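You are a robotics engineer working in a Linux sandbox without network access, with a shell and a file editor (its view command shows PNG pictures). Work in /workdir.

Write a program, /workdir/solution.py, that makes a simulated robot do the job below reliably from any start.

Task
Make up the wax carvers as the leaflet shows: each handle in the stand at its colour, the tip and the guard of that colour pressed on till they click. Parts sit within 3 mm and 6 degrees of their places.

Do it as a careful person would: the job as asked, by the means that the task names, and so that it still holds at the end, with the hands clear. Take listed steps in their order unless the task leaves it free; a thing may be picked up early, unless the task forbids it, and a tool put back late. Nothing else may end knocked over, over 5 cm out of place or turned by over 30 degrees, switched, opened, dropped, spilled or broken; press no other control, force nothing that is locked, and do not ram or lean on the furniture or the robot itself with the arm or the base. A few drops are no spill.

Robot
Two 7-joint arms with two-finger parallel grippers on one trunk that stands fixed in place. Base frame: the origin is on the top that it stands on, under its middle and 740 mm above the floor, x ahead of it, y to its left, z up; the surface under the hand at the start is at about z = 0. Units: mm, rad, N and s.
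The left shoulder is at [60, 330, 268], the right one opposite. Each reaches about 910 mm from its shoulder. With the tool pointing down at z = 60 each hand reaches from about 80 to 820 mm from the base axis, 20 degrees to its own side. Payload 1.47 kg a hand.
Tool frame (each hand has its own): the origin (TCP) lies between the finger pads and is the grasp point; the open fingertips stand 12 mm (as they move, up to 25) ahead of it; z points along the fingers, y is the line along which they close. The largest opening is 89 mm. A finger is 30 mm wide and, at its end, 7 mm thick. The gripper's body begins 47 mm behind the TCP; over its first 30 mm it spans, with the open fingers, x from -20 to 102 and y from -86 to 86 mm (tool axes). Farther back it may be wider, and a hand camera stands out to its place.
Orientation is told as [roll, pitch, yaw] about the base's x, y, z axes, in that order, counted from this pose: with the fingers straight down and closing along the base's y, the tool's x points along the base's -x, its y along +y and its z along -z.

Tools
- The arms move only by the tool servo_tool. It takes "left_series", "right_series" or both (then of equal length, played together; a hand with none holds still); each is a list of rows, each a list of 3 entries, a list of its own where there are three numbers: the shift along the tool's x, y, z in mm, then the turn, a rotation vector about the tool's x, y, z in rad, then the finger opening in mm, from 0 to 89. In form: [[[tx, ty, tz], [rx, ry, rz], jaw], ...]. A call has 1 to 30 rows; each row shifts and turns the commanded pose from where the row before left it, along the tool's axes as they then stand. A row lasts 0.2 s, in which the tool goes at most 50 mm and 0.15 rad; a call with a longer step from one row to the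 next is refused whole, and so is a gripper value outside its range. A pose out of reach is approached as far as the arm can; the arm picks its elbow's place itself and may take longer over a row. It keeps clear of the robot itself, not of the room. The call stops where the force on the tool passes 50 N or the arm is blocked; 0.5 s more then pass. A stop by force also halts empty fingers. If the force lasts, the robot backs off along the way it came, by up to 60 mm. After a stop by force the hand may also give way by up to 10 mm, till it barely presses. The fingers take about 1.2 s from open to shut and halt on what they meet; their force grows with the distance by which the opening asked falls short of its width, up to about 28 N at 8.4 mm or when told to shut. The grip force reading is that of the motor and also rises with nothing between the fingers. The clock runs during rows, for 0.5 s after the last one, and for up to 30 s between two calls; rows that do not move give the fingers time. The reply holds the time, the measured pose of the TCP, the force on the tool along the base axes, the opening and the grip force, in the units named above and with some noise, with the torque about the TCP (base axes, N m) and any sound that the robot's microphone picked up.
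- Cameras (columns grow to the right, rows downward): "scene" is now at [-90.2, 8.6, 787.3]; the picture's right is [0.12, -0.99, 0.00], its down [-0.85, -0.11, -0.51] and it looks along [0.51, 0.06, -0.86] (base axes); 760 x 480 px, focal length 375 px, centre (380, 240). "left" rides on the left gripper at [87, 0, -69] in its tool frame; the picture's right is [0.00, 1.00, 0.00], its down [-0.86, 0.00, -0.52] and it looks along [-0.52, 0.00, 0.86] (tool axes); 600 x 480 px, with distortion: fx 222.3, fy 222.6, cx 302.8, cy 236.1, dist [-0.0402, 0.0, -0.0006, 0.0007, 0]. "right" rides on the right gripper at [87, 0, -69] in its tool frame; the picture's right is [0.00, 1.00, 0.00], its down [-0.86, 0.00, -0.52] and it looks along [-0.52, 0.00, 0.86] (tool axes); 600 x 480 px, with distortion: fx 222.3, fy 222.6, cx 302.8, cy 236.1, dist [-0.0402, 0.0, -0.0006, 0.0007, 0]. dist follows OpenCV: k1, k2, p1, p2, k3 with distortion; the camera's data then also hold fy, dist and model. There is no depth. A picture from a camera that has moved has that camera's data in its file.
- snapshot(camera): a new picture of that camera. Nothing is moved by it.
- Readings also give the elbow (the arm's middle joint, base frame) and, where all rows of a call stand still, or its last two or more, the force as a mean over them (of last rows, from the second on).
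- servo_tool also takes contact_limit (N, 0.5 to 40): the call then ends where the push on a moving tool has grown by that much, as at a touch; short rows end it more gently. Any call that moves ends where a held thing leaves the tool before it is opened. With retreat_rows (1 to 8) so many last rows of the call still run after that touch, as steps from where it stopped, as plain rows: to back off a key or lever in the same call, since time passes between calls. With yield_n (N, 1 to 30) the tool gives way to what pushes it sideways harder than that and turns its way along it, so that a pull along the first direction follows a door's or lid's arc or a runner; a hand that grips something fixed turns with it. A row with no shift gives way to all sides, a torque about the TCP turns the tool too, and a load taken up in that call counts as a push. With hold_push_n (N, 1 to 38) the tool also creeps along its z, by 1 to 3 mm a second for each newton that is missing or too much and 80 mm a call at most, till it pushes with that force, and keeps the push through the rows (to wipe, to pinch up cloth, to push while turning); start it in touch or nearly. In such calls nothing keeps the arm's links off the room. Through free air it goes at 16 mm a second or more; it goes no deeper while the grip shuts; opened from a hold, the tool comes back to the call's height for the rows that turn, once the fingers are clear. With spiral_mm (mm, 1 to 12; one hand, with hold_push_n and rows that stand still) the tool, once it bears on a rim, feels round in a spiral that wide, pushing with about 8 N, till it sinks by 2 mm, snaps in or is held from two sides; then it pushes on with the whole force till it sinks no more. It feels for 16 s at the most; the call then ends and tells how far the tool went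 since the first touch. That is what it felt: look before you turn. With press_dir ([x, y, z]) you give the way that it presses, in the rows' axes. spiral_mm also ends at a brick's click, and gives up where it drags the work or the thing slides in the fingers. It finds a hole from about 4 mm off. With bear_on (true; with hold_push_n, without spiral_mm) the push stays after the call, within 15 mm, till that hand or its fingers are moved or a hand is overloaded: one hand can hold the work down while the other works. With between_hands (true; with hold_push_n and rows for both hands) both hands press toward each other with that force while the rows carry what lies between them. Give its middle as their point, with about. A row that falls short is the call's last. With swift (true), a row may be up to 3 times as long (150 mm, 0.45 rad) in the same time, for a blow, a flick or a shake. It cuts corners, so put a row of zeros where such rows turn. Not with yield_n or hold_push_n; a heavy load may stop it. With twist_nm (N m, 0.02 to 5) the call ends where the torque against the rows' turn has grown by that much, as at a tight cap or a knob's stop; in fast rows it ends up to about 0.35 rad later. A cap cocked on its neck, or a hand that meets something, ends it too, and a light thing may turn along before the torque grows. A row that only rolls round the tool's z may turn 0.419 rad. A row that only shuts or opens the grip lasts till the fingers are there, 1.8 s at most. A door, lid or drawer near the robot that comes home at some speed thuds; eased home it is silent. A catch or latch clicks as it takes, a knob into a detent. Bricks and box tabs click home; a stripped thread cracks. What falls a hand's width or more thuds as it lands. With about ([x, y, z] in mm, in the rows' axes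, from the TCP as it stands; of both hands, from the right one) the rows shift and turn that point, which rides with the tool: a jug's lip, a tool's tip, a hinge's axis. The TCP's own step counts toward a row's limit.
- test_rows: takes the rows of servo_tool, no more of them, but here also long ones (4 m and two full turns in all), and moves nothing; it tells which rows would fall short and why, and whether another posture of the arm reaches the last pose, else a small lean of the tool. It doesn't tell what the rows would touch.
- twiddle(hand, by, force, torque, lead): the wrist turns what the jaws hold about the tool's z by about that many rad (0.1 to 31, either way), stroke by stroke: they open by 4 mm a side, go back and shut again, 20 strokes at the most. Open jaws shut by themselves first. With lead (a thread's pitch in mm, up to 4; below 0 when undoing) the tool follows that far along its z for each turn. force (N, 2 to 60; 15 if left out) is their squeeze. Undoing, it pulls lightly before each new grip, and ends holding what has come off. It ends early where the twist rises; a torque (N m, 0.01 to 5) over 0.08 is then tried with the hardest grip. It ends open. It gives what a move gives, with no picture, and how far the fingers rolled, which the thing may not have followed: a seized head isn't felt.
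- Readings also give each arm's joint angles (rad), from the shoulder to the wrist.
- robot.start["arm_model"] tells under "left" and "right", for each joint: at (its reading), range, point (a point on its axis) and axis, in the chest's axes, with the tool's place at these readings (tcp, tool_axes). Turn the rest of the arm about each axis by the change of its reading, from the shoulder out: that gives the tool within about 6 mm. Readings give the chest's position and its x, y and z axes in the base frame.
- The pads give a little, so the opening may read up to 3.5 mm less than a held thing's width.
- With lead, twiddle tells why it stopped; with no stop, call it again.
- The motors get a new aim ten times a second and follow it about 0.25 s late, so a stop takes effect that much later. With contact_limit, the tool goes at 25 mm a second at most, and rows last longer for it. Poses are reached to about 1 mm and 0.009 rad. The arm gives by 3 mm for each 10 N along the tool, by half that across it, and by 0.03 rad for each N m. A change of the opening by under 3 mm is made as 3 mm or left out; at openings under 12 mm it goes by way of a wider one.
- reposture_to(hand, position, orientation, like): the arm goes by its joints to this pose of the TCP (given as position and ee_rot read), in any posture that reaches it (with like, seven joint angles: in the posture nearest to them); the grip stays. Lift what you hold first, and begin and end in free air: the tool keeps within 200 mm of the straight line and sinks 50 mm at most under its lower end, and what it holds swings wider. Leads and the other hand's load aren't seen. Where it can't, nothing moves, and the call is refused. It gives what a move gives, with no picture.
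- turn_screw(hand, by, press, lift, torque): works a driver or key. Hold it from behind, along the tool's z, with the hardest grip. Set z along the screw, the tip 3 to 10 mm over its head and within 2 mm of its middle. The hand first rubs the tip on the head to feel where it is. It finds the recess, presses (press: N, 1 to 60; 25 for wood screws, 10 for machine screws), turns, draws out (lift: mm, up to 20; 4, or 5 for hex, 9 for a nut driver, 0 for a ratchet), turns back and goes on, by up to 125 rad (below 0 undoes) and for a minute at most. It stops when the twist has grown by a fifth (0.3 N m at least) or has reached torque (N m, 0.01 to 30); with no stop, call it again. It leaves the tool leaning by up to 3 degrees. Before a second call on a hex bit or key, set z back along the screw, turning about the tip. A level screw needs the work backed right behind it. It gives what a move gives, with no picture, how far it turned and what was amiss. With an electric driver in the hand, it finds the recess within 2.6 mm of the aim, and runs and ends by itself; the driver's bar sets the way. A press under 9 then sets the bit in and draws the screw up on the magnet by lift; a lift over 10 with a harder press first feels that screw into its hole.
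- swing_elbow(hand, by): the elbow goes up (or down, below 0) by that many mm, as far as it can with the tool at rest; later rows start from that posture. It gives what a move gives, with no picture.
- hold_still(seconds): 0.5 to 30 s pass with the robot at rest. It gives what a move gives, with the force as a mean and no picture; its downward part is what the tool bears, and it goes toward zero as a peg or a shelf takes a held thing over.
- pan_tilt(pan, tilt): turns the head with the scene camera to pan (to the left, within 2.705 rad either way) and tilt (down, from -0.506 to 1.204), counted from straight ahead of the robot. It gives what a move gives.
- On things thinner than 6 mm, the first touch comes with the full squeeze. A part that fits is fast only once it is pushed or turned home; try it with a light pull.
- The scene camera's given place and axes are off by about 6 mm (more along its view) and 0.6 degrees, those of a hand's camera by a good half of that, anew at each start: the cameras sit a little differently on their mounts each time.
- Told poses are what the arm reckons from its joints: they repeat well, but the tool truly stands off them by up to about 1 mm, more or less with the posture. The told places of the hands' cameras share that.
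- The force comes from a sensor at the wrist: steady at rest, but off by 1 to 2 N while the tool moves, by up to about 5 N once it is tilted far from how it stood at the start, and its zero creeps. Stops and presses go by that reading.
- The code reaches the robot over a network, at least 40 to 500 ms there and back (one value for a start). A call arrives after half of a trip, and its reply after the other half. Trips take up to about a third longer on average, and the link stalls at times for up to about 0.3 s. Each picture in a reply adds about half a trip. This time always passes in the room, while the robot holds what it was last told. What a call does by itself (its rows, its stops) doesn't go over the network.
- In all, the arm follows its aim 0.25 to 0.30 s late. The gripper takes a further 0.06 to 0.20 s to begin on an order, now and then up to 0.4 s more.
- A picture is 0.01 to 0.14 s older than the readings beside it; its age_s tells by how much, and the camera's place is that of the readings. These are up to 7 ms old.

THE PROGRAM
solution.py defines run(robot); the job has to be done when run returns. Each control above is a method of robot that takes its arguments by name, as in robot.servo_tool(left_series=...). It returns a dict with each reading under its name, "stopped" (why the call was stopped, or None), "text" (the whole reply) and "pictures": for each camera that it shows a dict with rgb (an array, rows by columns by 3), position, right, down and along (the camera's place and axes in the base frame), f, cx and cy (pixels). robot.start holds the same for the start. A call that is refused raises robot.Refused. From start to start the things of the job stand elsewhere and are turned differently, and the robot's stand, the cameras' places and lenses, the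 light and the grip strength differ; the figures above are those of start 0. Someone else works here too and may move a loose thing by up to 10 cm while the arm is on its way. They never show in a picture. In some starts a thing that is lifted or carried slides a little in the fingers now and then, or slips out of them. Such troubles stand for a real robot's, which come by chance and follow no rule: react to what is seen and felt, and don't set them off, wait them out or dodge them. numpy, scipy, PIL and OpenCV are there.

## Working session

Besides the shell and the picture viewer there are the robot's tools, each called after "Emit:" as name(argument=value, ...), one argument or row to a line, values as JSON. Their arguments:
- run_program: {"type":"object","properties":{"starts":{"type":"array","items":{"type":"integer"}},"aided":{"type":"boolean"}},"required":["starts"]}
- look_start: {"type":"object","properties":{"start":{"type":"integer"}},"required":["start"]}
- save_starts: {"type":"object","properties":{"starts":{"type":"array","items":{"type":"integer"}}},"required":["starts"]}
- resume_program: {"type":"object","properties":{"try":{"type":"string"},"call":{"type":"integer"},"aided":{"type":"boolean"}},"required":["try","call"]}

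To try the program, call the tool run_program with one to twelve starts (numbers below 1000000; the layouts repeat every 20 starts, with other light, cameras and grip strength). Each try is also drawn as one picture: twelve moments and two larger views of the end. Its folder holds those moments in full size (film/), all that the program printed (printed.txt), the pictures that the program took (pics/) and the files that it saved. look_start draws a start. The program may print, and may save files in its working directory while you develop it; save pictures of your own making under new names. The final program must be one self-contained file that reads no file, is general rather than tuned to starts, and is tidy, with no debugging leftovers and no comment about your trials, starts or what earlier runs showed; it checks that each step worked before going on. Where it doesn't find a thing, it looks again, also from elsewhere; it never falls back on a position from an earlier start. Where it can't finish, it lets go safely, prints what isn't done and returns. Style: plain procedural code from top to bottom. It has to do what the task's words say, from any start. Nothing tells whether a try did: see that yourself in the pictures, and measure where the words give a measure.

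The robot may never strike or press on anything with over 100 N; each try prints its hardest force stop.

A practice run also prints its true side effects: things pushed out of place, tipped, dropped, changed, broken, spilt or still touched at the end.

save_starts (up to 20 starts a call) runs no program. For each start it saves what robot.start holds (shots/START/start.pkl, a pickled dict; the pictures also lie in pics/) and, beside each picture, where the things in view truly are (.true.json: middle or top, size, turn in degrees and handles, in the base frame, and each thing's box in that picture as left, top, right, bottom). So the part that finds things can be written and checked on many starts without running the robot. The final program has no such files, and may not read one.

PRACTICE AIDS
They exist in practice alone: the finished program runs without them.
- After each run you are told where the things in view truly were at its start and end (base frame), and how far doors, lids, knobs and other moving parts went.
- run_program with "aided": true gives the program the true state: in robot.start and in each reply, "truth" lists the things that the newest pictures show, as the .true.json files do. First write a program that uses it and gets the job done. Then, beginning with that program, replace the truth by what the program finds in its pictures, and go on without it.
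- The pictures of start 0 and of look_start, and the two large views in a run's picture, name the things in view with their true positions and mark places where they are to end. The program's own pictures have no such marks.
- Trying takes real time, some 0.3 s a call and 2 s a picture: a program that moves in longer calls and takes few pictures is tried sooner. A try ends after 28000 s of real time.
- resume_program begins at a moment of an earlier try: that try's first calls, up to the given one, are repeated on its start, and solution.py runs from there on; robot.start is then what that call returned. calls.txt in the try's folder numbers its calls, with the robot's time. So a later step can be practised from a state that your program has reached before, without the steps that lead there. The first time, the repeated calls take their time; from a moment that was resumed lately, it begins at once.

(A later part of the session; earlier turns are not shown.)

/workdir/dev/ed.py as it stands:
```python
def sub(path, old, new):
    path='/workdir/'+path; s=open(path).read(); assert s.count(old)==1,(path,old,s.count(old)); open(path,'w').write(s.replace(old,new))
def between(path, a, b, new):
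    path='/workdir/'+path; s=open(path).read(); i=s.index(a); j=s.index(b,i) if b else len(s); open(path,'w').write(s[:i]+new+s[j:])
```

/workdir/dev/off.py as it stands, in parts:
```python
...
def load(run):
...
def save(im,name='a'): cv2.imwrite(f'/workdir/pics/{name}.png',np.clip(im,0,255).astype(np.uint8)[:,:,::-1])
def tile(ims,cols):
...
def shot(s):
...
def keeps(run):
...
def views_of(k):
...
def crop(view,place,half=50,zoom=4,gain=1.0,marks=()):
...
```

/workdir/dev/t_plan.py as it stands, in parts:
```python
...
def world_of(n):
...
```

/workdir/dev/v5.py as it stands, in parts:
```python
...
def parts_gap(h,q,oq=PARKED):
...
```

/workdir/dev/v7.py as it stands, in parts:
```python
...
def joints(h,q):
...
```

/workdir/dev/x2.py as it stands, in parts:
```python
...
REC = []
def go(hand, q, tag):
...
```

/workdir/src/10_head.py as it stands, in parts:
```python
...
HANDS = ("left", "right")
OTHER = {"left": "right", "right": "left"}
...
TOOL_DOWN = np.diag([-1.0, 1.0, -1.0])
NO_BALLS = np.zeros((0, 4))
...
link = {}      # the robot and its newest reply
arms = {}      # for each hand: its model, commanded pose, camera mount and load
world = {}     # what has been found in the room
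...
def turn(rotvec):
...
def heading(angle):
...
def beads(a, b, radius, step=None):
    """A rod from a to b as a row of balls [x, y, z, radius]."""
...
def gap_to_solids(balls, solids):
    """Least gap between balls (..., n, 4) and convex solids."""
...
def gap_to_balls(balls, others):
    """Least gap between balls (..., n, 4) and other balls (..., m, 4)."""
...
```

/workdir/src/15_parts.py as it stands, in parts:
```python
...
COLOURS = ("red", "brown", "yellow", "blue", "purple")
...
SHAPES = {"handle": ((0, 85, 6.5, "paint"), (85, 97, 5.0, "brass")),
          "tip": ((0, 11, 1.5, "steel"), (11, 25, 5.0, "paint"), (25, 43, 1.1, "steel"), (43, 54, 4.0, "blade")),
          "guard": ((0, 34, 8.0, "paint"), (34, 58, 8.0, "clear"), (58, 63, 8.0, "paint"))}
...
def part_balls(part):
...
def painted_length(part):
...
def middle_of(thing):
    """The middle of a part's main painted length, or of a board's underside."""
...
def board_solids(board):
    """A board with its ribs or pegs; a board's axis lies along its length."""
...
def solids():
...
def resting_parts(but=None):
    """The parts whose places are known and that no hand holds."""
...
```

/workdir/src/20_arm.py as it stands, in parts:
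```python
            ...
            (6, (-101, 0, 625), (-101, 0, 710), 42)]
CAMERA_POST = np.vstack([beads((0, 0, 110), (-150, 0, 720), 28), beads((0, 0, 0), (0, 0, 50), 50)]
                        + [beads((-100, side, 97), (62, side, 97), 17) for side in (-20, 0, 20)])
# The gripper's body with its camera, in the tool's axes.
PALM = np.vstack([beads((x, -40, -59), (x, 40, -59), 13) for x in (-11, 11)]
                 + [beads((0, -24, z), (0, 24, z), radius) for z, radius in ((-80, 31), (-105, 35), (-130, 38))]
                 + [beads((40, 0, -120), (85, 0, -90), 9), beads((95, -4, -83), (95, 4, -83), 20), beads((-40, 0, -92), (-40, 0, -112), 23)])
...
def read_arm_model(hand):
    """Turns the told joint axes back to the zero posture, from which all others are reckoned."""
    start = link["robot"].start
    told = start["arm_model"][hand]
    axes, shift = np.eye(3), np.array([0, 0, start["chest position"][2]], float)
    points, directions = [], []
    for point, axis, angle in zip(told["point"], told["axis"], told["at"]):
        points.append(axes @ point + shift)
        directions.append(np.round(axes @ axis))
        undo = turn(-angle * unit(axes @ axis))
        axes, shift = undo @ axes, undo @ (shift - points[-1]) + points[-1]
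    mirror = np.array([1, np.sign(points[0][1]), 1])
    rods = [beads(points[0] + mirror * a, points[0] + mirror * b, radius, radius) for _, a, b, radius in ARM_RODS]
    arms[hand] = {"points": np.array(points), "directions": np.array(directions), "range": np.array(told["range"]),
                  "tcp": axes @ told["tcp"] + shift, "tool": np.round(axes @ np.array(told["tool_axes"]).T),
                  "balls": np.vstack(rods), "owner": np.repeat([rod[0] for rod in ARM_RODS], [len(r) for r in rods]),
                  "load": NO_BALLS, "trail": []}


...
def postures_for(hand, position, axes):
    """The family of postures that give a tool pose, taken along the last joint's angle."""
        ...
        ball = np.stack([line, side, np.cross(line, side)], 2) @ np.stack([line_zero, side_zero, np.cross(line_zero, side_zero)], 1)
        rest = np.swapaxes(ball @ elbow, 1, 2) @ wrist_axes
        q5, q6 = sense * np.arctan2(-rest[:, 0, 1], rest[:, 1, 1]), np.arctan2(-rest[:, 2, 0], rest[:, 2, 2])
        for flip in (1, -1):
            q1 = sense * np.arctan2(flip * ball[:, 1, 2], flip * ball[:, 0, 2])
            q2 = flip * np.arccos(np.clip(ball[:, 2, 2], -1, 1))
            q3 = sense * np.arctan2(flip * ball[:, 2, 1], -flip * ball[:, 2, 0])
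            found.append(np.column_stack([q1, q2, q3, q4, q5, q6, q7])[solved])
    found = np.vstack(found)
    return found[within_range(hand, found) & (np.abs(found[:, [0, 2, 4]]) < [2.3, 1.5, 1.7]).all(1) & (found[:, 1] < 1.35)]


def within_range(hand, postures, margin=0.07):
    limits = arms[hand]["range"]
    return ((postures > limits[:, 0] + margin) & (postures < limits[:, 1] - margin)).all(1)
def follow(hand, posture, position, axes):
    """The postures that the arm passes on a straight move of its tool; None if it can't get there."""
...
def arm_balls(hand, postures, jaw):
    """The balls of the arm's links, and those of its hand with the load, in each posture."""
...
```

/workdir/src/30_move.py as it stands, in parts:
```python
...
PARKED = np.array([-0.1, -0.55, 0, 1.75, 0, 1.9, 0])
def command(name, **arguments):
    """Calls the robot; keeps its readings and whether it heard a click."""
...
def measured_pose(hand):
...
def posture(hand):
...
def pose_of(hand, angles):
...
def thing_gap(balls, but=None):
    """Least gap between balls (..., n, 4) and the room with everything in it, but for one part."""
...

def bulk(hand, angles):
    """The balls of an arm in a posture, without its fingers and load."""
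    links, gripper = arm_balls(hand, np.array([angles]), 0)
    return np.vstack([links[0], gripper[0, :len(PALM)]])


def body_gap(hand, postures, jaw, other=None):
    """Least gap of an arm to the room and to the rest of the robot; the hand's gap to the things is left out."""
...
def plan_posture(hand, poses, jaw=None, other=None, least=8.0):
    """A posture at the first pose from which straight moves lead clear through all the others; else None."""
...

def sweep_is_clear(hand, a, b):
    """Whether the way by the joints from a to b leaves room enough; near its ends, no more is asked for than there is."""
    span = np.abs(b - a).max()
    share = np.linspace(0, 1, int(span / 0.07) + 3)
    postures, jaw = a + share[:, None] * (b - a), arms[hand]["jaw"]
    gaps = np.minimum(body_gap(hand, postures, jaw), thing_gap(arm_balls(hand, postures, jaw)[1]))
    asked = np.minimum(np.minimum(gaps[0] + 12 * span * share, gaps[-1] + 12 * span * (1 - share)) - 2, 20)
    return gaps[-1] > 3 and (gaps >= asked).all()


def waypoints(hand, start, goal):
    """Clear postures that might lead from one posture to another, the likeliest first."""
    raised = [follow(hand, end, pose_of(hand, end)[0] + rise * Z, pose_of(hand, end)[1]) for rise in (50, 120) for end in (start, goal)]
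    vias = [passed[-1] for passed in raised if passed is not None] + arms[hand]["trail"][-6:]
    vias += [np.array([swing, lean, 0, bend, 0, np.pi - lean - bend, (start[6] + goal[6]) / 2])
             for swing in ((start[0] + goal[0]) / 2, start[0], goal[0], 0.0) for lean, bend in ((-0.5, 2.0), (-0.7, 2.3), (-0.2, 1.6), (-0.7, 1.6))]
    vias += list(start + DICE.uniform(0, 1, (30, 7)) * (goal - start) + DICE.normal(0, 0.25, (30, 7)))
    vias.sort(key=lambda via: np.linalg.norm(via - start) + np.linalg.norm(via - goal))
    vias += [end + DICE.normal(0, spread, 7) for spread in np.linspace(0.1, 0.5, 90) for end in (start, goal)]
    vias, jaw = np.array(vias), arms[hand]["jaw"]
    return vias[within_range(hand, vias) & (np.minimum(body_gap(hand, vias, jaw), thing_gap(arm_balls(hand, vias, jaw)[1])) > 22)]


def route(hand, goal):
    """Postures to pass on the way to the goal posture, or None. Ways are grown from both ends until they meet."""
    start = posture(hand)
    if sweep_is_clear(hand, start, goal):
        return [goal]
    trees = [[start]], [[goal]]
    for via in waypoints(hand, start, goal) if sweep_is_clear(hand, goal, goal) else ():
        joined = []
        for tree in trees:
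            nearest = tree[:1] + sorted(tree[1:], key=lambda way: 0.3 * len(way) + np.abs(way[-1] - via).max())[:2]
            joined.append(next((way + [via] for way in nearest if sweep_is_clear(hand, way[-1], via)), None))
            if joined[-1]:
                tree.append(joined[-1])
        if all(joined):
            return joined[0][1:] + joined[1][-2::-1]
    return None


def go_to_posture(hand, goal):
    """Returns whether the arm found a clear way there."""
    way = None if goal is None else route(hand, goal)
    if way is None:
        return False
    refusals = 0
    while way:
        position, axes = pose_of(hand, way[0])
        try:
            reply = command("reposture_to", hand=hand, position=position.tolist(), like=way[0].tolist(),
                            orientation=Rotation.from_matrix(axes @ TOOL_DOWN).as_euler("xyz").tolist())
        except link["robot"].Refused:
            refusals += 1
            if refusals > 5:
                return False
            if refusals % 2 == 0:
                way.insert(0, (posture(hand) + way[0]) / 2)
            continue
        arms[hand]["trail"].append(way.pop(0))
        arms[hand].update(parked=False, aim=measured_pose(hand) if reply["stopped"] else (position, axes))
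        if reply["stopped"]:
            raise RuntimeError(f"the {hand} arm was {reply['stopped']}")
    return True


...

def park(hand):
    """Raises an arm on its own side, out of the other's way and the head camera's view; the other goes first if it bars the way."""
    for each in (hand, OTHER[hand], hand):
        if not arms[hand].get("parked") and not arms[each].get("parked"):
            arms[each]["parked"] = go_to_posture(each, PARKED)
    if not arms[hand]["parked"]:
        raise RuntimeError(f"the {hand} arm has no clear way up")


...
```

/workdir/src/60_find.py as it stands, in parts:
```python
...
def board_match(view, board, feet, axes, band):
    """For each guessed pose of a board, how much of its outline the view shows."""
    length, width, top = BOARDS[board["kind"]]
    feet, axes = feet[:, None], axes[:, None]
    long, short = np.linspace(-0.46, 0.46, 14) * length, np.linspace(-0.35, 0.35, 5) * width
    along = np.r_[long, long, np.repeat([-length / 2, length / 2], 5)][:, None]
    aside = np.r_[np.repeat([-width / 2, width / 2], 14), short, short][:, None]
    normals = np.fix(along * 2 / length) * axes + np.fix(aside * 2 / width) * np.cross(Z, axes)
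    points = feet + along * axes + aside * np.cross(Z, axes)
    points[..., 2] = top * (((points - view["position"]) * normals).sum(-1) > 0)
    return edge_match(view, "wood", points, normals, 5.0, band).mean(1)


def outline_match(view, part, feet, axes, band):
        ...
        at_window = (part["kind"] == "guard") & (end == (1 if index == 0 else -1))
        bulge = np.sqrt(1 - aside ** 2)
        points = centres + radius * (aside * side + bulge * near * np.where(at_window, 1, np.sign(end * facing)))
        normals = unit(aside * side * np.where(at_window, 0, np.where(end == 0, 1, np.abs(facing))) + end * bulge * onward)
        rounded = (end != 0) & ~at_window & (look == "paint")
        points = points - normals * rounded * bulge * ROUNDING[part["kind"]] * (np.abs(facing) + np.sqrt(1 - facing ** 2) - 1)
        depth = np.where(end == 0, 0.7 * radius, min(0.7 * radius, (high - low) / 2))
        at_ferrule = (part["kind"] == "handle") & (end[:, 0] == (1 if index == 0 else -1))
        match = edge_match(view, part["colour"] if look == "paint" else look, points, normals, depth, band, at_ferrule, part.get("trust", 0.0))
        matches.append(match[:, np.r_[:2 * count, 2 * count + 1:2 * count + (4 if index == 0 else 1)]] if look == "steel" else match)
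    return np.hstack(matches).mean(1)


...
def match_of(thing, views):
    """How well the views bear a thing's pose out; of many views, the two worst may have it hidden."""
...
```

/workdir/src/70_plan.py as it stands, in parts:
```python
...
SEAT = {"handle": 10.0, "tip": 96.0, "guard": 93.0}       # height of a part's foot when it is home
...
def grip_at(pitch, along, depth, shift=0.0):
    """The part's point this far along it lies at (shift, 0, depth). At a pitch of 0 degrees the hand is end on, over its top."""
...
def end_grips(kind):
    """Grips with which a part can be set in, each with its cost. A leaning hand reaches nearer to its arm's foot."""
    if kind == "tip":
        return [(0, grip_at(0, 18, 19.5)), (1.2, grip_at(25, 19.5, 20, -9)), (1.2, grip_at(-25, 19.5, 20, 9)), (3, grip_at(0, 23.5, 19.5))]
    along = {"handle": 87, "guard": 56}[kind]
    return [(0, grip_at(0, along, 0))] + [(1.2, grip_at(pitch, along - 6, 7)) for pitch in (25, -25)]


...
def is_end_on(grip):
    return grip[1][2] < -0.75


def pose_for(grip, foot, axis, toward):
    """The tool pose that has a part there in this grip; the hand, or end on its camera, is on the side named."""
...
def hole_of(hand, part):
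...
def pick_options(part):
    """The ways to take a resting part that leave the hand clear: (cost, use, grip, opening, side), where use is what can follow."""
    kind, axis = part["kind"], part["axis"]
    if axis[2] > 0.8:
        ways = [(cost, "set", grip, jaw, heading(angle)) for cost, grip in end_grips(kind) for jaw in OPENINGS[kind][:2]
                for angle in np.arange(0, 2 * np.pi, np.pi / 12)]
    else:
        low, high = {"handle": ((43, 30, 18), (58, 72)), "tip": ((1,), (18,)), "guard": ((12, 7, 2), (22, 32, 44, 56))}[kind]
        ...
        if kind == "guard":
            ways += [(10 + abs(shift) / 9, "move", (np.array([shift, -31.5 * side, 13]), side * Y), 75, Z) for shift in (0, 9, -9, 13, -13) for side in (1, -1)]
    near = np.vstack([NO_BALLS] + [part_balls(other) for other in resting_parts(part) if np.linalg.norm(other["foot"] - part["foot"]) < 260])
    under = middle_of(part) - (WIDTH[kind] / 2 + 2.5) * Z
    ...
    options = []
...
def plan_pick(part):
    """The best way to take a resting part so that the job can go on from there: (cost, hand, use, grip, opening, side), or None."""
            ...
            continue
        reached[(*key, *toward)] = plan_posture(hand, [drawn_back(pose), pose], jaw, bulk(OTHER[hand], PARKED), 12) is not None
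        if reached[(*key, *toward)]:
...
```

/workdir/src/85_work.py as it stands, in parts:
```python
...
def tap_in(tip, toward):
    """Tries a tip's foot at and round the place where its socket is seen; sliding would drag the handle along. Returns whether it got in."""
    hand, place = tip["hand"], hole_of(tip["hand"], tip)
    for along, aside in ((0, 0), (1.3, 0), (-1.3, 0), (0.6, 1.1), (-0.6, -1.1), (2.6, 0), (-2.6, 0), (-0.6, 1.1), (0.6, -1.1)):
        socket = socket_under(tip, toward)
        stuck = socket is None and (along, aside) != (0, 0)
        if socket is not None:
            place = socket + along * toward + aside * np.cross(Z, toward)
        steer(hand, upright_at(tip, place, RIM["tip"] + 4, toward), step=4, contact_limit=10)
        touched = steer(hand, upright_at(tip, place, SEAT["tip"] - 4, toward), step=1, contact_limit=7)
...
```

View /workdir/runs/021_start43/film.png

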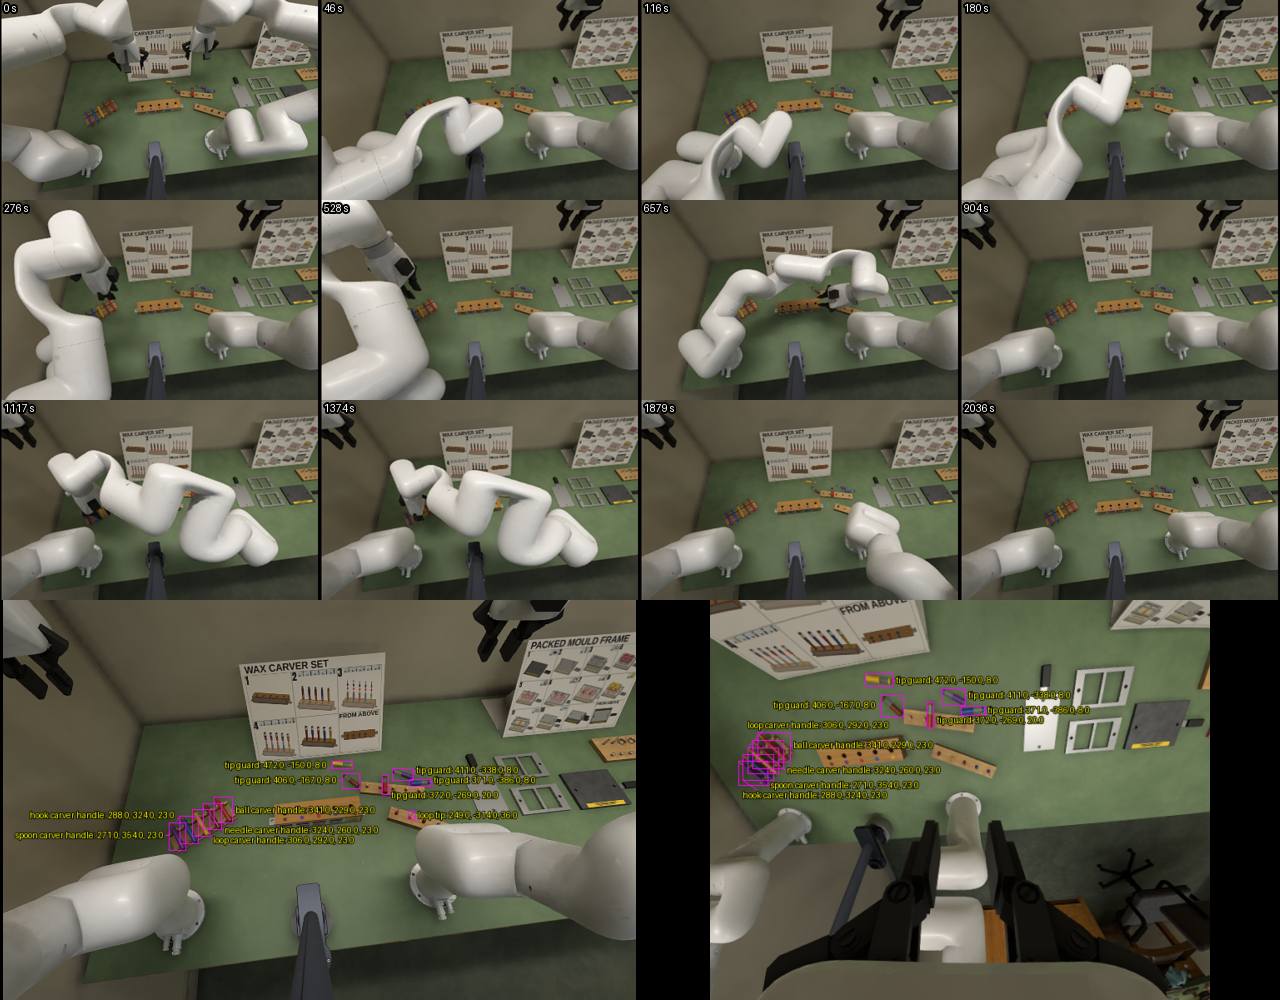

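```bash
cd /workdir && cat dev/t_plan.py | head -60; cat > dev/v9.py <<'EOF'
__name__='x'
exec(open('/workdir/dev/v5.py').read())
D=pickle.load(open('/workdir/runs/021_start43/rec.pkl','rb')); REC=D['rec']
for r in REC:
    if r['got'] is None and r['tag']=='near':
        g=parts_gap(r['hand'],r['q'],r['other'])
        if g[0][1]=='L5' or g[0][2]=='L2': print(r['q'],g[:3])
Q=np.array([r['got'] for r in REC if r['got'] is not None]); print(Q.min(0),Q.max(0))
K=keeps('019_start44')
for p in world['parts'].values(): p.pop('foot',None)
h='right'; grip=end_grips('handle')[0][1]; hole=np.array([295.,0,0])
print({k:v.round(2).tolist() for k,v in world['solids'].items() if k=='leaflet'})
for ang in (0,20,-20,45):
    poses=[pose_for(grip,hole+z*Z,Z,heading(np.radians(ang))) for z in (66,10)]
    O=postures_for(h,*poses[-1]); O=O[::len(O)//8+1]
    print(ang,len(O),plan_posture(h,poses,30,bulk('left',PARKED)))
    if ang==0:
        for o,g in zip(O,body_gap(h,O,30,bulk('left',PARKED))): print('   ',o,round(g),parts_gap(h,o)[0])
k=[k for k in K if k['tag']=='refresh' and k['part']['colour']=='red' and k['part']['kind']=='handle'][-1]
V=views_of(k); p=k['part']; print([round(match_of(p,[v]),2) for v in V])
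save(tile([crop(v,middle_of(p),80,3,1.3,[p['foot'],p['foot']+85*Z,p['foot']+97*Z]) for v in V],2))
EOF
python3 dev/v9.py
```

```text
exec(open('/workdir/dev/off.py').read())
def world_of(n):
    shot(n); W=pickle.load(open(f'/workdir/dev/worlds/{n}.pkl','rb')); world.update(W['world'])
    for h in HANDS:
        arms[h]['holes']=stand_holes(world['stand']['middle'],world['stand']['angle']); link['reply'][h+'_joint angles']=PARKED.copy()
    world['hole']=dict(yellow=0,blue=1,red=2,purple=3,brown=4)
if __name__=='__main__':
  for n in sys.argv[1:]:
    world_of(n); t0=time.time(); line=[]
    for k in ('handle','tip','guard'):
        todo=[world['parts'][k,c] for c in COLOURS]; out=[]
        while todo:
            plans=[(plan_pick(p),p) for p in (todo if k=='guard' else todo[:1])]
            o,p=min(plans,key=lambda x:x[0][0] if x[0] else 99); todo=[q for q in todo if q is not p]
            if o is None: out.append('NONE'+str(middle_of(p).round())); 
            else:
                g=o[3]; pitch=np.degrees(np.arctan2(g[1][0],-g[1][2])); s=f"{o[1][0]}{o[0]:.0f}"
                if abs(pitch)%90>1 and abs(pitch)%90<89: s+=f"p{pitch:.0f}"
                if o[2]=='move': s+='MOVE'+('e' if o[4]>60 else '')
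                if o[2]=='pass':
                    m=plan_meeting(o[1],p,g); s+=f"z{pose_of(o[1],m[0])[0][2]/50:.0f}"+('t' if m[1][1][2]>-.99 else '')
                out.append(s)
            p.update(foot=hole_of('left',p)+SEAT[k]*Z,axis=Z)
        line.append(' '.join(out))
    print(n,' | '.join(line),round(time.time()-t0),flush=True)
[-0.57 -1.76  0.87  3.    0.72  1.24 -1.76] [(23, 'L5', 'L2'), (39, 'L6', 'L2'), (52, 'L4', 'post')]
[ 0.09 -1.2   0.36  2.83 -0.11  1.71 -1.34] [(19, 'G', 'L2'), (19, 'G', 'L1'), (64, 'G', 'L5')]
[-0.58 -1.31  0.69  2.29  0.47  2.42 -0.99] [(12, 'G', 'L2'), (35, 'L4', 'post'), (48, 'G', 'L5')]
[ 0.32 -0.75  0.85  2.98  1.07  0.13 -1.87] [(22, 'L5', 'L2'), (44, 'L6', 'L2'), (59, 'G', 'L5')]
[ 0.02 -1.71  1.27  2.91  0.73  1.51  1.02] [(14, 'L5', 'L2'), (37, 'G', 'L2'), (38, 'L6', 'L2')]
[-0.46 -1.66  0.72  3.03  1.05  1.3  -2.33] [(24, 'L5', 'L2'), (42, 'L6', 'L2'), (47, 'L5', 'L1')]
[ 0.59 -1.33  1.1   2.94  0.76  0.67  0.05] [(16, 'L5', 'L2'), (37, 'L6', 'L2'), (65, 'G', 'L5')]
[-1.56 -0.67  0.03  2.6   0.12  1.96  0.82] [(17, 'G', 'L2'), (24, 'G', 'L1'), (58, 'G', 'L5')]
[ 1.41 -1.66 -1.04  3.05  1.44 -1.01  2.36] [(14, 'L5', 'L1'), (28, 'L5', 'L2'), (53, 'L6', 'L1')]
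[-2.48 -1.82 -2.29  0.13 -1.8  -1.37 -2.89] [2.79 1.16 1.44 3.05 2.33 2.96 3.06]
{'leaflet': [[-0.91, -0.03, 0.41, -394.49], [-0.03, 1.0, 0.0, 278.74], [0.03, -1.0, -0.0, 157.26], [0.0, 0.0, 1.0, 270.0], [1.0, 0.03, 0.0, 638.39]]}
0 4 [-0.25 -0.3   1.17  2.38  0.35  0.9   0.68]
    [-0.5   0.02  1.45  2.46 -0.02  0.68  0.97] 89 (59, 'G', 'L5')
    [-0.74 -1.44  1.4   2.34  1.35  1.6   0.05] -28 (-28, 'L4', 'post')
    [-0.71 -1.25  1.45  2.34  1.25  1.43  0.09] -12 (-12, 'L4', 'post')
    [-0.69 -1.1   1.48  2.35  1.17  1.31  0.13] 6 (6, 'L4', 'post')
20 4 [-0.21 -0.27  1.13  2.39  0.31  0.89  0.36]
-20 5 [-0.26 -0.3   1.18  2.38  0.35  0.9   1.03]
45 5 [-0.04 -0.2   0.98  2.39  0.22  0.88 -0.  ]
[np.float32(0.28), np.float32(0.3)]
```

View /workdir/pics/a.png

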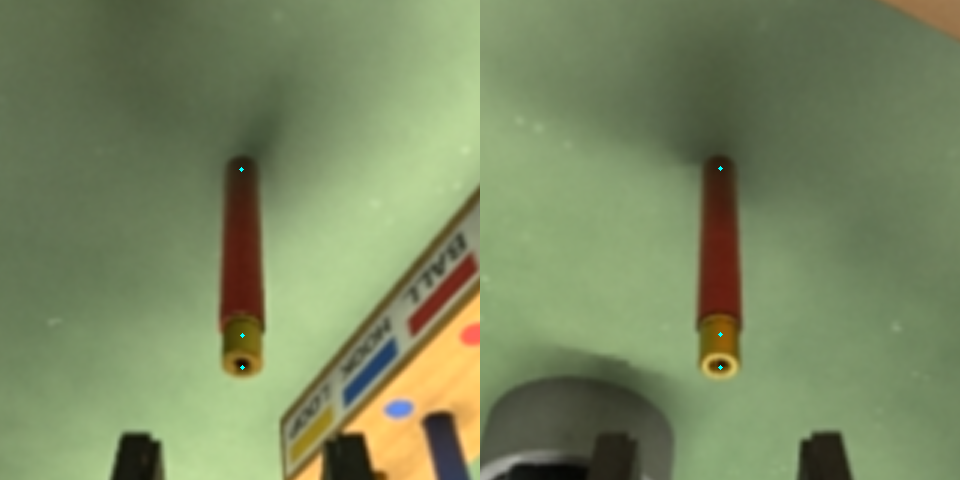

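```bash
cd /workdir && cat > /tmp/e.py <<'EOF'
exec(open('/workdir/dev/ed.py').read())
sub('src/20_arm.py','''CAMERA_POST = np.vstack([beads((0, 0, 110), (-150, 0, 720), 28), beads((0, 0, 0), (0, 0, 50), 50)]
''','''CAMERA_POST = np.vstack([beads((0, 0, 110), (-150, 0, 720), 42), beads((0, 0, 0), (0, 0, 50), 50), beads((-140, 0, 760), (-100, 0, 780), 85)]
''')
sub('src/20_arm.py','''    found = np.vstack(found)
    return found[within_range(hand, found) & (np.abs(found[:, [0, 2, 4]]) < [2.3, 1.5, 1.7]).all(1) & (found[:, 1] < 1.35)]
''','''    found = np.vstack(found)
    erect = found[(np.abs(found[:, 1]) < 0.12) & (np.abs(found[:, 2]) < 1.7)]   # with the upper arm upright, joint 1 can do the work of joint 3
    erect[:, :3] = np.column_stack([erect[:, 0] + erect[:, 2], erect[:, 1] * np.cos(erect[:, 2]), 0 * erect[:, 2]])
    found = np.vstack([found[(np.abs(found[:, 1]) > 0.12) | (np.abs(found[:, 2]) < 0.7)], erect])
    return found[within_range(hand, found) & (np.abs(found[:, [0, 2, 4]]) < [2.3, 1.5, 1.7]).all(1) & (found[:, 1] < 1.35) & (found[:, 5] < 2.55)]
''')
sub('src/20_arm.py','''"load": NO_BALLS, "trail": []}''','''"load": NO_BALLS, "trail": [], "refused": []}''')
between('src/30_move.py','def bulk','def sweep_is_clear','''def bulk(hand, angles, jaw=None):
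    """The balls of an arm in a posture, without its fingers and load unless an opening is given. The robot keeps well off its feet."""
    links, gripper = arm_balls(hand, np.array([angles]), jaw or 0)
    return np.vstack([links[0] + np.outer(arms[hand]["owner"] <= 1, [0, 0, 0, 15]), gripper[0, :len(PALM) if jaw is None else None]])


def body_gap(hand, postures, jaw, other=None):
    """Least gap of an arm to the room and to the rest of the robot; the hand's gap to the things is left out."""
    links, gripper = arm_balls(hand, postures, jaw)
    owner = arms[hand]["owner"]
    rest = other if other is not None else bulk(OTHER[hand], posture(OTHER[hand]), arms[OTHER[hand]]["jaw"])
    swinging = np.concatenate([links[:, owner >= 2], gripper], 1)
    outer = np.concatenate([links[:, owner >= 5], gripper], 1)
    return np.minimum.reduce([thing_gap(links[:, owner >= 2]), gap_to_balls(swinging, CAMERA_POST),
                              gap_to_balls(swinging, rest), gap_to_balls(outer, links[:, owner <= 2]) - 16])


def was_refused(hand, postures):
    """Which postures are much like one to which the robot would not go."""
    return np.any([np.abs(postures - refused).max(-1) < 0.2 for refused in arms[hand]["refused"]] + [np.zeros(len(postures), bool)], axis=0)


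def plan_posture(hand, poses, jaw=None, other=None, least=8.0):
    """A posture at the first pose from which straight moves lead clear through all the others; else None."""
    jaw = arms[hand]["jaw"] if jaw is None else jaw
    options = postures_for(hand, *poses[-1])
    if len(options) == 0:
        return None
    options = options[::1 + len(options) // 50]
    gaps = body_gap(hand, options, jaw, other)
    cost = (np.maximum(45 - gaps, 0) / 15) ** 2 + 0.5 * (options[:, [2, 4]] ** 2).sum(1) + 0.1 * np.abs(options - posture(hand)).sum(1)
    cost += 20 * np.maximum(options[:, 3] - 2.98, 0) + 2 * np.maximum(0.35 - np.abs(options[:, 5]), 0)
    for index in [i for i in np.argsort(cost) if gaps[i] > least][:12:2]:
        passed = options[index][None]
        for pose in poses[::-1]:
            onward = follow(hand, passed[-1], *pose)
            if onward is None:
                break
            passed = np.vstack([passed, onward])
        else:
            if body_gap(hand, passed, jaw, other).min() > least and within_range(hand, passed[-1:])[0] and not was_refused(hand, passed[-1:])[0]:
                return passed[-1]
    return None


''')
sub('src/30_move.py','''    return vias[within_range(hand, vias) & (np.minimum(body_gap(hand, vias, jaw), thing_gap(arm_balls(hand, vias, jaw)[1])) > 22)]
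''','''    vias = vias[within_range(hand, vias, 0.2) & (vias[:, 1] > min(-0.8, start[1], goal[1])) & (vias[:, 5] < 2.4) & ~was_refused(hand, vias)]
    return vias[np.minimum(body_gap(hand, vias, jaw), thing_gap(arm_balls(hand, vias, jaw)[1])) > 22]
''')
between('src/30_move.py','def go_to_posture','def park','''def legs(hand, a, b):
    """Postures that cut the way by the joints from a to b into legs on which the tool keeps near a straight line, as the robot asks."""
    (start, _), (middle, _), (end, _) = (pose_of(hand, angles) for angles in (a, (a + b) / 2, b))
    if np.abs(b - a).max() < 2.2 and np.linalg.norm(middle - (start + end) / 2) < 100 and middle[2] > min(start[2], end[2]) - 20:
        return [b]
    return legs(hand, a, (a + b) / 2) + legs(hand, (a + b) / 2, b)


def reposture(hand, angles):
    """Moves an arm by its joints. Returns whether it took the posture asked for."""
    position, axes = pose_of(hand, angles)
    try:
        reply = command("reposture_to", hand=hand, position=position.tolist(), like=angles.tolist(),
                        orientation=Rotation.from_matrix(axes @ TOOL_DOWN).as_euler("xyz").tolist())
    except link["robot"].Refused:
        arms[hand]["refused"] = arms[hand]["refused"][-5:] + [angles]
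        return False
    arms[hand]["trail"].append(angles)
    arms[hand].update(parked=False, aim=measured_pose(hand) if reply["stopped"] else (position, axes))
    if reply["stopped"]:
        raise RuntimeError(f"the {hand} arm was {reply['stopped']}")
    return np.abs(posture(hand) - angles).max() < 0.5


def go_to_posture(hand, goal):
    """Returns whether the arm found a clear way there. Where the robot doesn't go as asked, a new way is planned."""
    for detour in (False, True, True) if goal is not None else ():
        way = route(hand, goal, detour)
        if way is None:
            break
        if all(reposture(hand, angles) for a, b in zip([posture(hand)] + way, way) for angles in legs(hand, a, b)):
            return True
        if np.linalg.norm(measured_pose(hand)[0] - pose_of(hand, goal)[0]) < 5 and np.abs(posture(hand) - goal)[3:].max() < 0.5:
            return True
    return False


def travel(hand, poses):
    """Goes to the first pose, in a posture from which straight moves lead on through the others. Returns whether it could."""
    for _ in range(2):
        goal = plan_posture(hand, poses)
        if go_to_posture(hand, goal):
            return True
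        if goal is None or not was_refused(hand, goal[None])[0]:
            break
    return False


''')
sub('src/30_move.py','def route(hand, goal):','def route(hand, goal, detour):')
sub('src/30_move.py','    if sweep_is_clear(hand, start, goal):\n','    if not detour and sweep_is_clear(hand, start, goal):\n')
sub('src/60_find.py','''at_ferrule, part.get("trust", 0.0))''','''at_ferrule, trust)''')
sub('src/60_find.py','''    feet, axes = feet[:, None], axes[:, None]
    for index,''','''    feet, axes = feet[:, None], axes[:, None]
    trust = part.get("trust", 0.3 * (part["kind"] == "handle") * (axes[..., 2] > 0.8))
    for index,''')
sub('src/70_plan.py','''        return [(0, grip_at(0, 18, 19.5)), (1.2, grip_at(25, 19.5, 20, -9)), (1.2, grip_at(-25, 19.5, 20, 9)), (3, grip_at(0, 23.5, 19.5))]
''','''        return [(0, grip_at(0, 18, 19.5)), (1.2, grip_at(25, 19.5, 20, -9)), (1.2, grip_at(-25, 19.5, 20, 9)), (3, grip_at(0, 23.5, 19.5)),
                (3.5, grip_at(36, 19.5, 20, -10)), (4.5, grip_at(47, 19.5, 20.5, -10))]
''')
sub('src/70_plan.py','''[(1.2, grip_at(pitch, along - 6, 7)) for pitch in (25, -25)]''','''[(cost, grip_at(pitch, along - 6, 7)) for cost, pitch in ((1.2, 25), (1.2, -25), (3.5, 45))]''')
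sub('src/70_plan.py','grip[1][2] < -0.75','grip[1][2] < -0.62')
sub('src/85_work.py','''    hand, place = tip["hand"], hole_of(tip["hand"], tip)
''','''    hand, middle, seen = tip["hand"], hole_of(tip["hand"], tip), False
''')
sub('src/85_work.py','''        stuck = socket is None and (along, aside) != (0, 0)
        if socket is not None:
            place = socket + along * toward + aside * np.cross(Z, toward)
''','''        stuck, seen = seen and socket is None, socket is not None
        if not stuck:
            place = (socket if seen else middle) + along * toward + aside * np.cross(Z, toward)
''')
sub('dev/t_plan.py',"shot(n); W=pickle.load(open(f'/workdir/dev/worlds/{n}.pkl','rb'))","shot(n if int(n)<40 else 20); W=pickle.load(open(f'/workdir/dev/worlds/{n}.pkl','rb'))")
EOF
python3 /tmp/e.py; ls dev/worlds; cat dev/par.sh; (python3 dev/t_plan.py 20 21 22 23 24 25 26 27 28 29 > /tmp/p1.txt 2>&1 & python3 dev/t_plan.py 30 31 32 33 34 35 36 37 38 > /tmp/p2.txt 2>&1; wait); cat /tmp/p1.txt /tmp/p2.txt
```

```text
20.pkl
21.pkl
22.pkl
23.pkl
24.pkl
25.pkl
26.pkl
27.pkl
28.pkl
29.pkl
30.pkl
31.pkl
32.pkl
33.pkl
34.pkl
35.pkl
36.pkl
37.pkl
38.pkl
#!/bin/bash
# par.sh script args... : splits the args over two processes
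s=$1; shift; n=$(( ($#+1)/2 ))
OMP_NUM_THREADS=1 OPENBLAS_NUM_THREADS=1 python3 $s ${@:1:$n} > /tmp/o1 2>&1 &
OMP_NUM_THREADS=1 OPENBLAS_NUM_THREADS=1 python3 $s ${@:$((n+1))} > /tmp/o2 2>&1; wait; cat /tmp/o1 /tmp/o2
20 r2z3 r2z3 r2z3 r3z3 l4p70z3t | r1 r1 r1 r1 r1 | r1z3 r1z3 r2z3 r2z3 r1z3 12
21 l2z3 l2z3 l2z3 l2z3 l2z3 | r1 r1 r1 l1 l1 | r2z3 r3p70z3t r4z3 r10MOVE r11MOVE 10
22 l2z3 l2z3 l2z3 l2z3 l2z3 | l1 r1 r1 r1 r1 | r1z3 r1z3 r5p110z3 r2z3 l10MOVE 12
23 l2z3 l2z3 l2z3 l2z3 r2z3 | r1 l2 l1 r3p-25 r2p-25 | r2z3 r3p110z3 r9MOVE r10MOVE r12p55MOVE 11
24 l2z3 l2z3 r2z3 r3z3 l4p70z3t | r1 r1 r1 r1 r2p-25 | r1 r1z3 r2z4 r10MOVE r2z3 11
25 l2z3 l2z3 r2z3 r3z3 r2z3 | l1 l2p25 l1 l2p25 l2p25 | r1z3 r1z3 r1z3 r1 r1z3 14
26 r2z3 r2z3 r2z3 r3z3 r2z3 | r3p-25 r3p-25 r2p-25 r3p-25 r2p-25 | r1z3 r1z3 l1z3 r3z3 NONE[ 185. -333.    7.] 15
27 r2z3 r2z3 l4p70z3t l4p70z3t l4p70z3t | r1 r1 r1 l1 l1 | r1 r1z3 l1z3 r1z3 l2z3 12
28 l2z3 l2z3 l2z3 l2z3 l2z3 | l1 l2p25 l1 r2p-25 r2p-25 | r1z3 r1z3 r1z3 r1z3 r6p70z3t 13
29 l2z3 l2z3 l2z3 l2z3 l2z3 | l2p25 r3p-25 l2p25 r3p-25 r2p-25 | r1z3 r1z3 r1z3 r1z3 l3z3 16
30 l2z3 l2z3 l2z3 l2z3 l1z3 | l1 r1 r1 r1 r1 | r1z3 r1z3 r2z3 r2z3 r2z3 11
31 l2z3 l2z3 l1z3 l2z3 l1z3 | l1 l1 l1 l1 l1 | r1z3 r1z3 r1z3 r1z3 r10MOVE 11
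32 l2z3 r2z3 r2z3 r3z3 l4p70z3t | l1 r1 r1 r1 r1 | r1 r1z3 r3z3 r1z3 r11MOVE 11
33 l2z3 l2z3 l1z3 l2z3 l1z3 | r1 r1 r1 l2 l1 | r1z3 l2z3 r3z3 r10MOVE r11MOVEe 12
34 r2z3 r3z3 l2z3 l2z3 l2z3 | r1 r1 r1 r1 r1 | r1z3 r2z3 r3p70z3t r1z3 r1z3 12
35 l2z3 l2z3 l2z3 l2z3 l2z3 | r1 l1 l1 l1 l1 | r1z3 r1z3 r1z3 r1z3 r4z3 13
36 l2z3 l2z3 l2z3 r2z3 r2z3 | l1 l2 l2 r3p-25 r2p-25 | r1z3 r1 r1z3 r10p70MOVE r25p-55MOVE 12
37 l2z3 l2z3 l2z3 l2z3 l2z3 | l1 l1 l1 l1 l1 | r5p-70z3 l10MOVE r10MOVE r12MOVEe r1z3 10
38 l2z3 l2z3 l2z3 l2z3 l2z3 | l2p-25 l1 l1 l2p-25 l2p25 | r2z3 r1z3 r3p110z3 l12p110MOVE r12MOVE 13
```

```bash
cd /workdir && cat > dev/v10.py <<'EOF'
__name__='x'
exec(open('/workdir/dev/v5.py').read()); exec(open('/workdir/dev/t_plan.py').read())
world_of(26)
p=min((world['parts']['guard',c] for c in COLOURS),key=lambda p:np.linalg.norm(p['foot'][:2]-[185,-333]))
for q in world['parts'].values():
    if q is not p: q.update(foot=hole_of('left',q)+SEAT[q['kind']]*Z,axis=Z)
print(p['foot'],p['axis'],world['boards']['tip block'], world['boards']['guard board'])
for cost,use,grip,jaw,toward in sorted(pick_options(p),key=lambda o:o[0])[:8]:
    pose=pose_for(grip,p['foot'],p['axis'],toward); print(round(cost,1),use,grip,jaw,pose[1][:,0])
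    for h in HANDS:
        O=postures_for(h,*pose)
        if len(O):
            g=body_gap(h,O,jaw,bulk(OTHER[h],PARKED)); print('   ',h,len(O),g.max().round(),O[g.argmax()],parts_gap(h,O[g.argmax()])[:2])
EOF
python3 dev/v10.py
```

```text
[ 183.65 -349.81    7.16] [0.06 1.   0.  ] {'kind': 'tip block', 'foot': array([ 159.43, -284.29,    0.  ]), 'axis': array([0.03, 1.  , 0.  ]), 'match': np.float32(0.4267905), 'matches': array([0.46, 0.3 , 0.3 , 0.49, 0.33, 0.43], dtype=float32)} {'kind': 'guard board', 'foot': array([ 246.52, -312.49,    0.  ]), 'axis': array([0.02, 1.  , 0.  ]), 'match': np.float32(0.42417514), 'matches': array([0.5 , 0.46, 0.06, 0.02, 0.41, 0.33], dtype=float32)}
13.1 move (array([ 13. , -31.5,  13. ]), array([0., 1., 0.])) 75 [-1.    0.06  0.  ]
    left 24 -36.0 [ 0.77  1.24  1.06  1.21 -1.06  1.25 -1.39] [(-21, 'G', 'o0'), (9, 'G', 'o1')]
13.1 move (array([-13. ,  31.5,  13. ]), array([-0., -1., -0.])) 75 [ 1.   -0.06  0.  ]
    left 25 14.0 [ 0.75  1.29  1.14  1.21 -1.14  1.29  1.77] [(29, 'G', 'o0'), (33, 'G', 'o1')]
```

```bash
cd /workdir && cat > /tmp/e.py <<'EOF'
exec(open('/workdir/dev/ed.py').read())
sub('src/70_plan.py','''            ways += [(10 + abs(shift) / 9, "move", (np.array([shift, -31.5 * side, 13]), side * Y), 75, Z) for shift in (0, 9, -9, 13, -13) for side in (1, -1)]
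''','''            ways += [(10 + abs(shift) / 9 + abs(lean) * 3 + depth / 4 - 3, "move", (np.array([shift, -31.5 * side, depth]), side * Y), 75, turn(lean * axis) @ Z)
                     for shift in (0, 9, -9, 13, -13) for side in (1, -1) for lean in (0, 0.4, -0.4, 0.8, -0.8) for depth in (13, 15.5)]
''')
sub('src/70_plan.py','bulk(OTHER[hand], PARKED), 12)','bulk(OTHER[hand], PARKED), 10)')
EOF
python3 /tmp/e.py; cat > dev/t_drop.py <<'EOF'
_n=__name__; __name__='x'
exec(open('/workdir/dev/t_plan.py').read())
from collections import Counter
def lay(p,R,n):
    r=painted_length(p)[2]
    for _ in range(999):
        mid=np.array([R.uniform(90,520),R.uniform(-450,450),r]); ax=heading(R.uniform(0,7))
        if p['kind']=='guard' and R.uniform()<0.7: mid[:2]=world['boards']['guard board']['foot'][:2]+R.normal(0,70,2)
        roll=np.cross(Z,ax); dist=R.choice([0,40,200]); last=None
        for s in np.arange(0,dist+1,1.0):
            p.update(foot=mid+s*roll-ax*np.mean(painted_length(p)[:2]),axis=ax); B=part_balls(p)+[0,0,0.5,0]
            base=np.vstack([CAMERA_POST]+[beads((60,y,0),(60,y,10),62) for y in(-330,330)])
            if min(gap_to_solids(B,[s for k,s in enumerate(solids()) if k]),gap_to_balls(B,np.vstack([base]+[part_balls(q) for q in resting_parts(p)])))<0 or not 20<middle_of(p)[0]<600: break
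            last=p['foot']
        if last is not None: p['foot']=last; return
if _n=='__main__':
  C=Counter()
  for n in sys.argv[1:]:
    R=np.random.default_rng(int(n))
    for k in ('handle','tip','guard'):
      for rep in range(4):
        world_of(n)
        order=list(SHAPES)
        for q in world['parts'].values():
            if order.index(q['kind'])<order.index(k) or q['kind']==k and R.uniform()<0.5: q.update(foot=hole_of('left',q)+SEAT[q['kind']]*Z,axis=Z)
        p=world['parts'][k,COLOURS[R.integers(5)]]; lay(p,R,n); t0=time.time(); o=plan_pick(p)
        C[k,o[2] if o else None]+=1
        if o is None:
            B=part_balls(p); near={**{a:gap_to_solids(B,[s]) for a,s in world['solids'].items() if a!='table'},**{a:gap_to_solids(B,board_solids(b)) for a,b in world['boards'].items()},'part':gap_to_balls(B,np.vstack([part_balls(q) for q in resting_parts(p)]))}
            a=min(near,key=near.get); print(n,k,middle_of(p).round()[:2],p['axis'].round(1)[:2],a,round(float(near[a])),'options',len(pick_options(p)),round(time.time()-t0),flush=True)
  print(sorted(C.items(),key=str))
EOF
dev/par.sh dev/t_plan.py 26 33; dev/par.sh dev/t_drop.py $(seq 20 38)
```

```text
26 r2z3 r2z3 r2z3 r3z3 r2z3 | r3p-25 r3p-25 r2p-25 r3p-25 r2p-25 | r1z3 r1z3 l1z3 r3z3 l14MOVEe 15
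33 l2z3 l2z3 l1z3 l2z3 l1z3 | r1 r1 r1 l2 l1 | r1z3 l2z3 r3z3 r10MOVE r11MOVEe 12
20 handle [133. 438.] [ 0.1 -1. ] part 53 options 78 1
20 tip [ 142. -468.] [-0.8 -0.5] tip block 119 options 8 0
20 tip [461.  81.] [-0.5 -0.9] leaflet 1 options 0 0
21 tip [476.  58.] [-0.1 -1. ] leaflet 1 options 0 0
21 tip [446. 170.] [-0.2 -1. ] handle rest 10 options 0 0
22 handle [119.  11.] [-0. -1.] tip block 81 options 100 1
22 tip [107. 378.] [-0.7  0.7] handle rest 154 options 8 0
22 tip [348. 264.] [0.7 0.8] handle rest 0 options 0 0
22 guard [129. 293.] [0.8 0.5] handle rest 102 options 382 3
23 tip [ 344. -409.] [ 0.3 -1. ] guard board 0 options 0 0
23 guard [ 96. 428.] [ 0.6 -0.8] handle rest 72 options 287 1
24 tip [ 265. -412.] [0.1 1. ] tip block 1 options 0 0
24 tip [128. 238.] [-0.6  0.8] stand 121 options 8 0
24 tip [ 358. -294.] [ 0.5 -0.9] guard board 1 options 0 0
25 tip [ 148. -260.] [-0.9 -0.4] tip block 1 options 0 0
26 handle [ 557. -340.] [-0.4 -0.9] back wall 1 options 0 0
26 handle [565. 397.] [ 0. -1.] back wall 5 options 0 0
26 tip [162. 446.] [1.  0.1] handle rest 67 options 8 0
26 tip [ 183. -442.] [0.9 0.5] guard board 11 options 8 0
26 tip [207. 361.] [-0.7 -0.8] handle rest 6 options 0 0
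26 guard [292. 561.] [1.  0.1] left wall 1 options 0 1
27 handle [454. 615.] [1.  0.1] left wall 1 options 0 0
27 tip [ 88. 150.] [1.  0.1] stand 136 options 8 0
28 handle [525.   3.] [ 0.8 -0.5] leaflet 1 options 0 0
28 handle [233. 406.] [-0.1 -1. ] handle rest 1 options 0 0
29 handle [253. 235.] [-0.4 -0.9] handle rest 1 options 0 0
29 handle [498. 334.] [-0.8 -0.6] leaflet 1 options 0 0
29 tip [518. 308.] [-1. -0.] leaflet 0 options 0 0
29 tip [132. 464.] [0.9 0.5] left wall 94 options 8 0
[(('guard', 'move'), 12), (('guard', 'pass'), 25), (('guard', None), 3), (('handle', 'move'), 2), (('handle', 'pass'), 29), (('handle', None), 9), (('tip', 'move'), 5), (('tip', 'pass'), 18), (('tip', None), 17)]
30 guard [275. -95.] [1.  0.2] stand 1 options 0 1
31 tip [488. 276.] [-0.9 -0.4] leaflet 0 options 0 0
32 tip [156. 345.] [ 0.8 -0.5] handle rest 1 options 4 0
32 tip [257.  23.] [-0.2 -1. ] stand 1 options 0 0
32 tip [ 20. 159.] [-0.6  0.8] handle rest 229 options 8 0
33 tip [331.  98.] [0.1 1. ] stand 0 options 0 0
33 tip [ 150. -357.] [1.  0.2] tip block 0 options 8 0
34 handle [ 43. 251.] [0.9 0.3] handle rest 132 options 100 1
34 tip [54. 10.] [-0.3  1. ] tip block 121 options 8 0
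34 tip [238. 388.] [-0.7 -0.7] handle rest 0 options 0 0
34 tip [243. -78.] [-1.  -0.2] tip block 1 options 0 0
34 tip [ 59. 197.] [0.8 0.6] handle rest 131 options 8 0
35 tip [ 29. -61.] [0.5 0.9] tip block 136 options 8 0
35 tip [248. -71.] [-0.7 -0.7] stand 1 options 0 0
36 handle [127. -64.] [-0.7 -0.7] stand 2 options 46 1
36 tip [113. 186.] [-0.4 -0.9] stand 75 options 8 0
36 guard [ 124. -300.] [-0.3  0.9] tip block 36 options 363 2
37 tip [ 126. -245.] [-0.  1.] tip block 37 options 8 0
37 tip [472.  59.] [-0.4 -0.9] leaflet 0 options 0 0
37 tip [ 373. -314.] [ 0.1 -1. ] guard board 0 options 0 0
37 guard [127. 358.] [-0.2  1. ] handle rest 130 options 388 2
38 tip [109. 272.] [ 1.  -0.2] stand 86 options 8 0
38 tip [ 120. -177.] [ 0.5 -0.9] tip block 1 options 0 0
38 tip [484. 274.] [-0.5  0.9] leaflet 0 options 0 0
[(('guard', 'move'), 11), (('guard', 'pass'), 22), (('guard', None), 3), (('handle', 'move'), 3), (('handle', 'pass'), 31), (('handle', None), 2), (('tip', 'move'), 1), (('tip', 'pass'), 16), (('tip', None), 19)]
```

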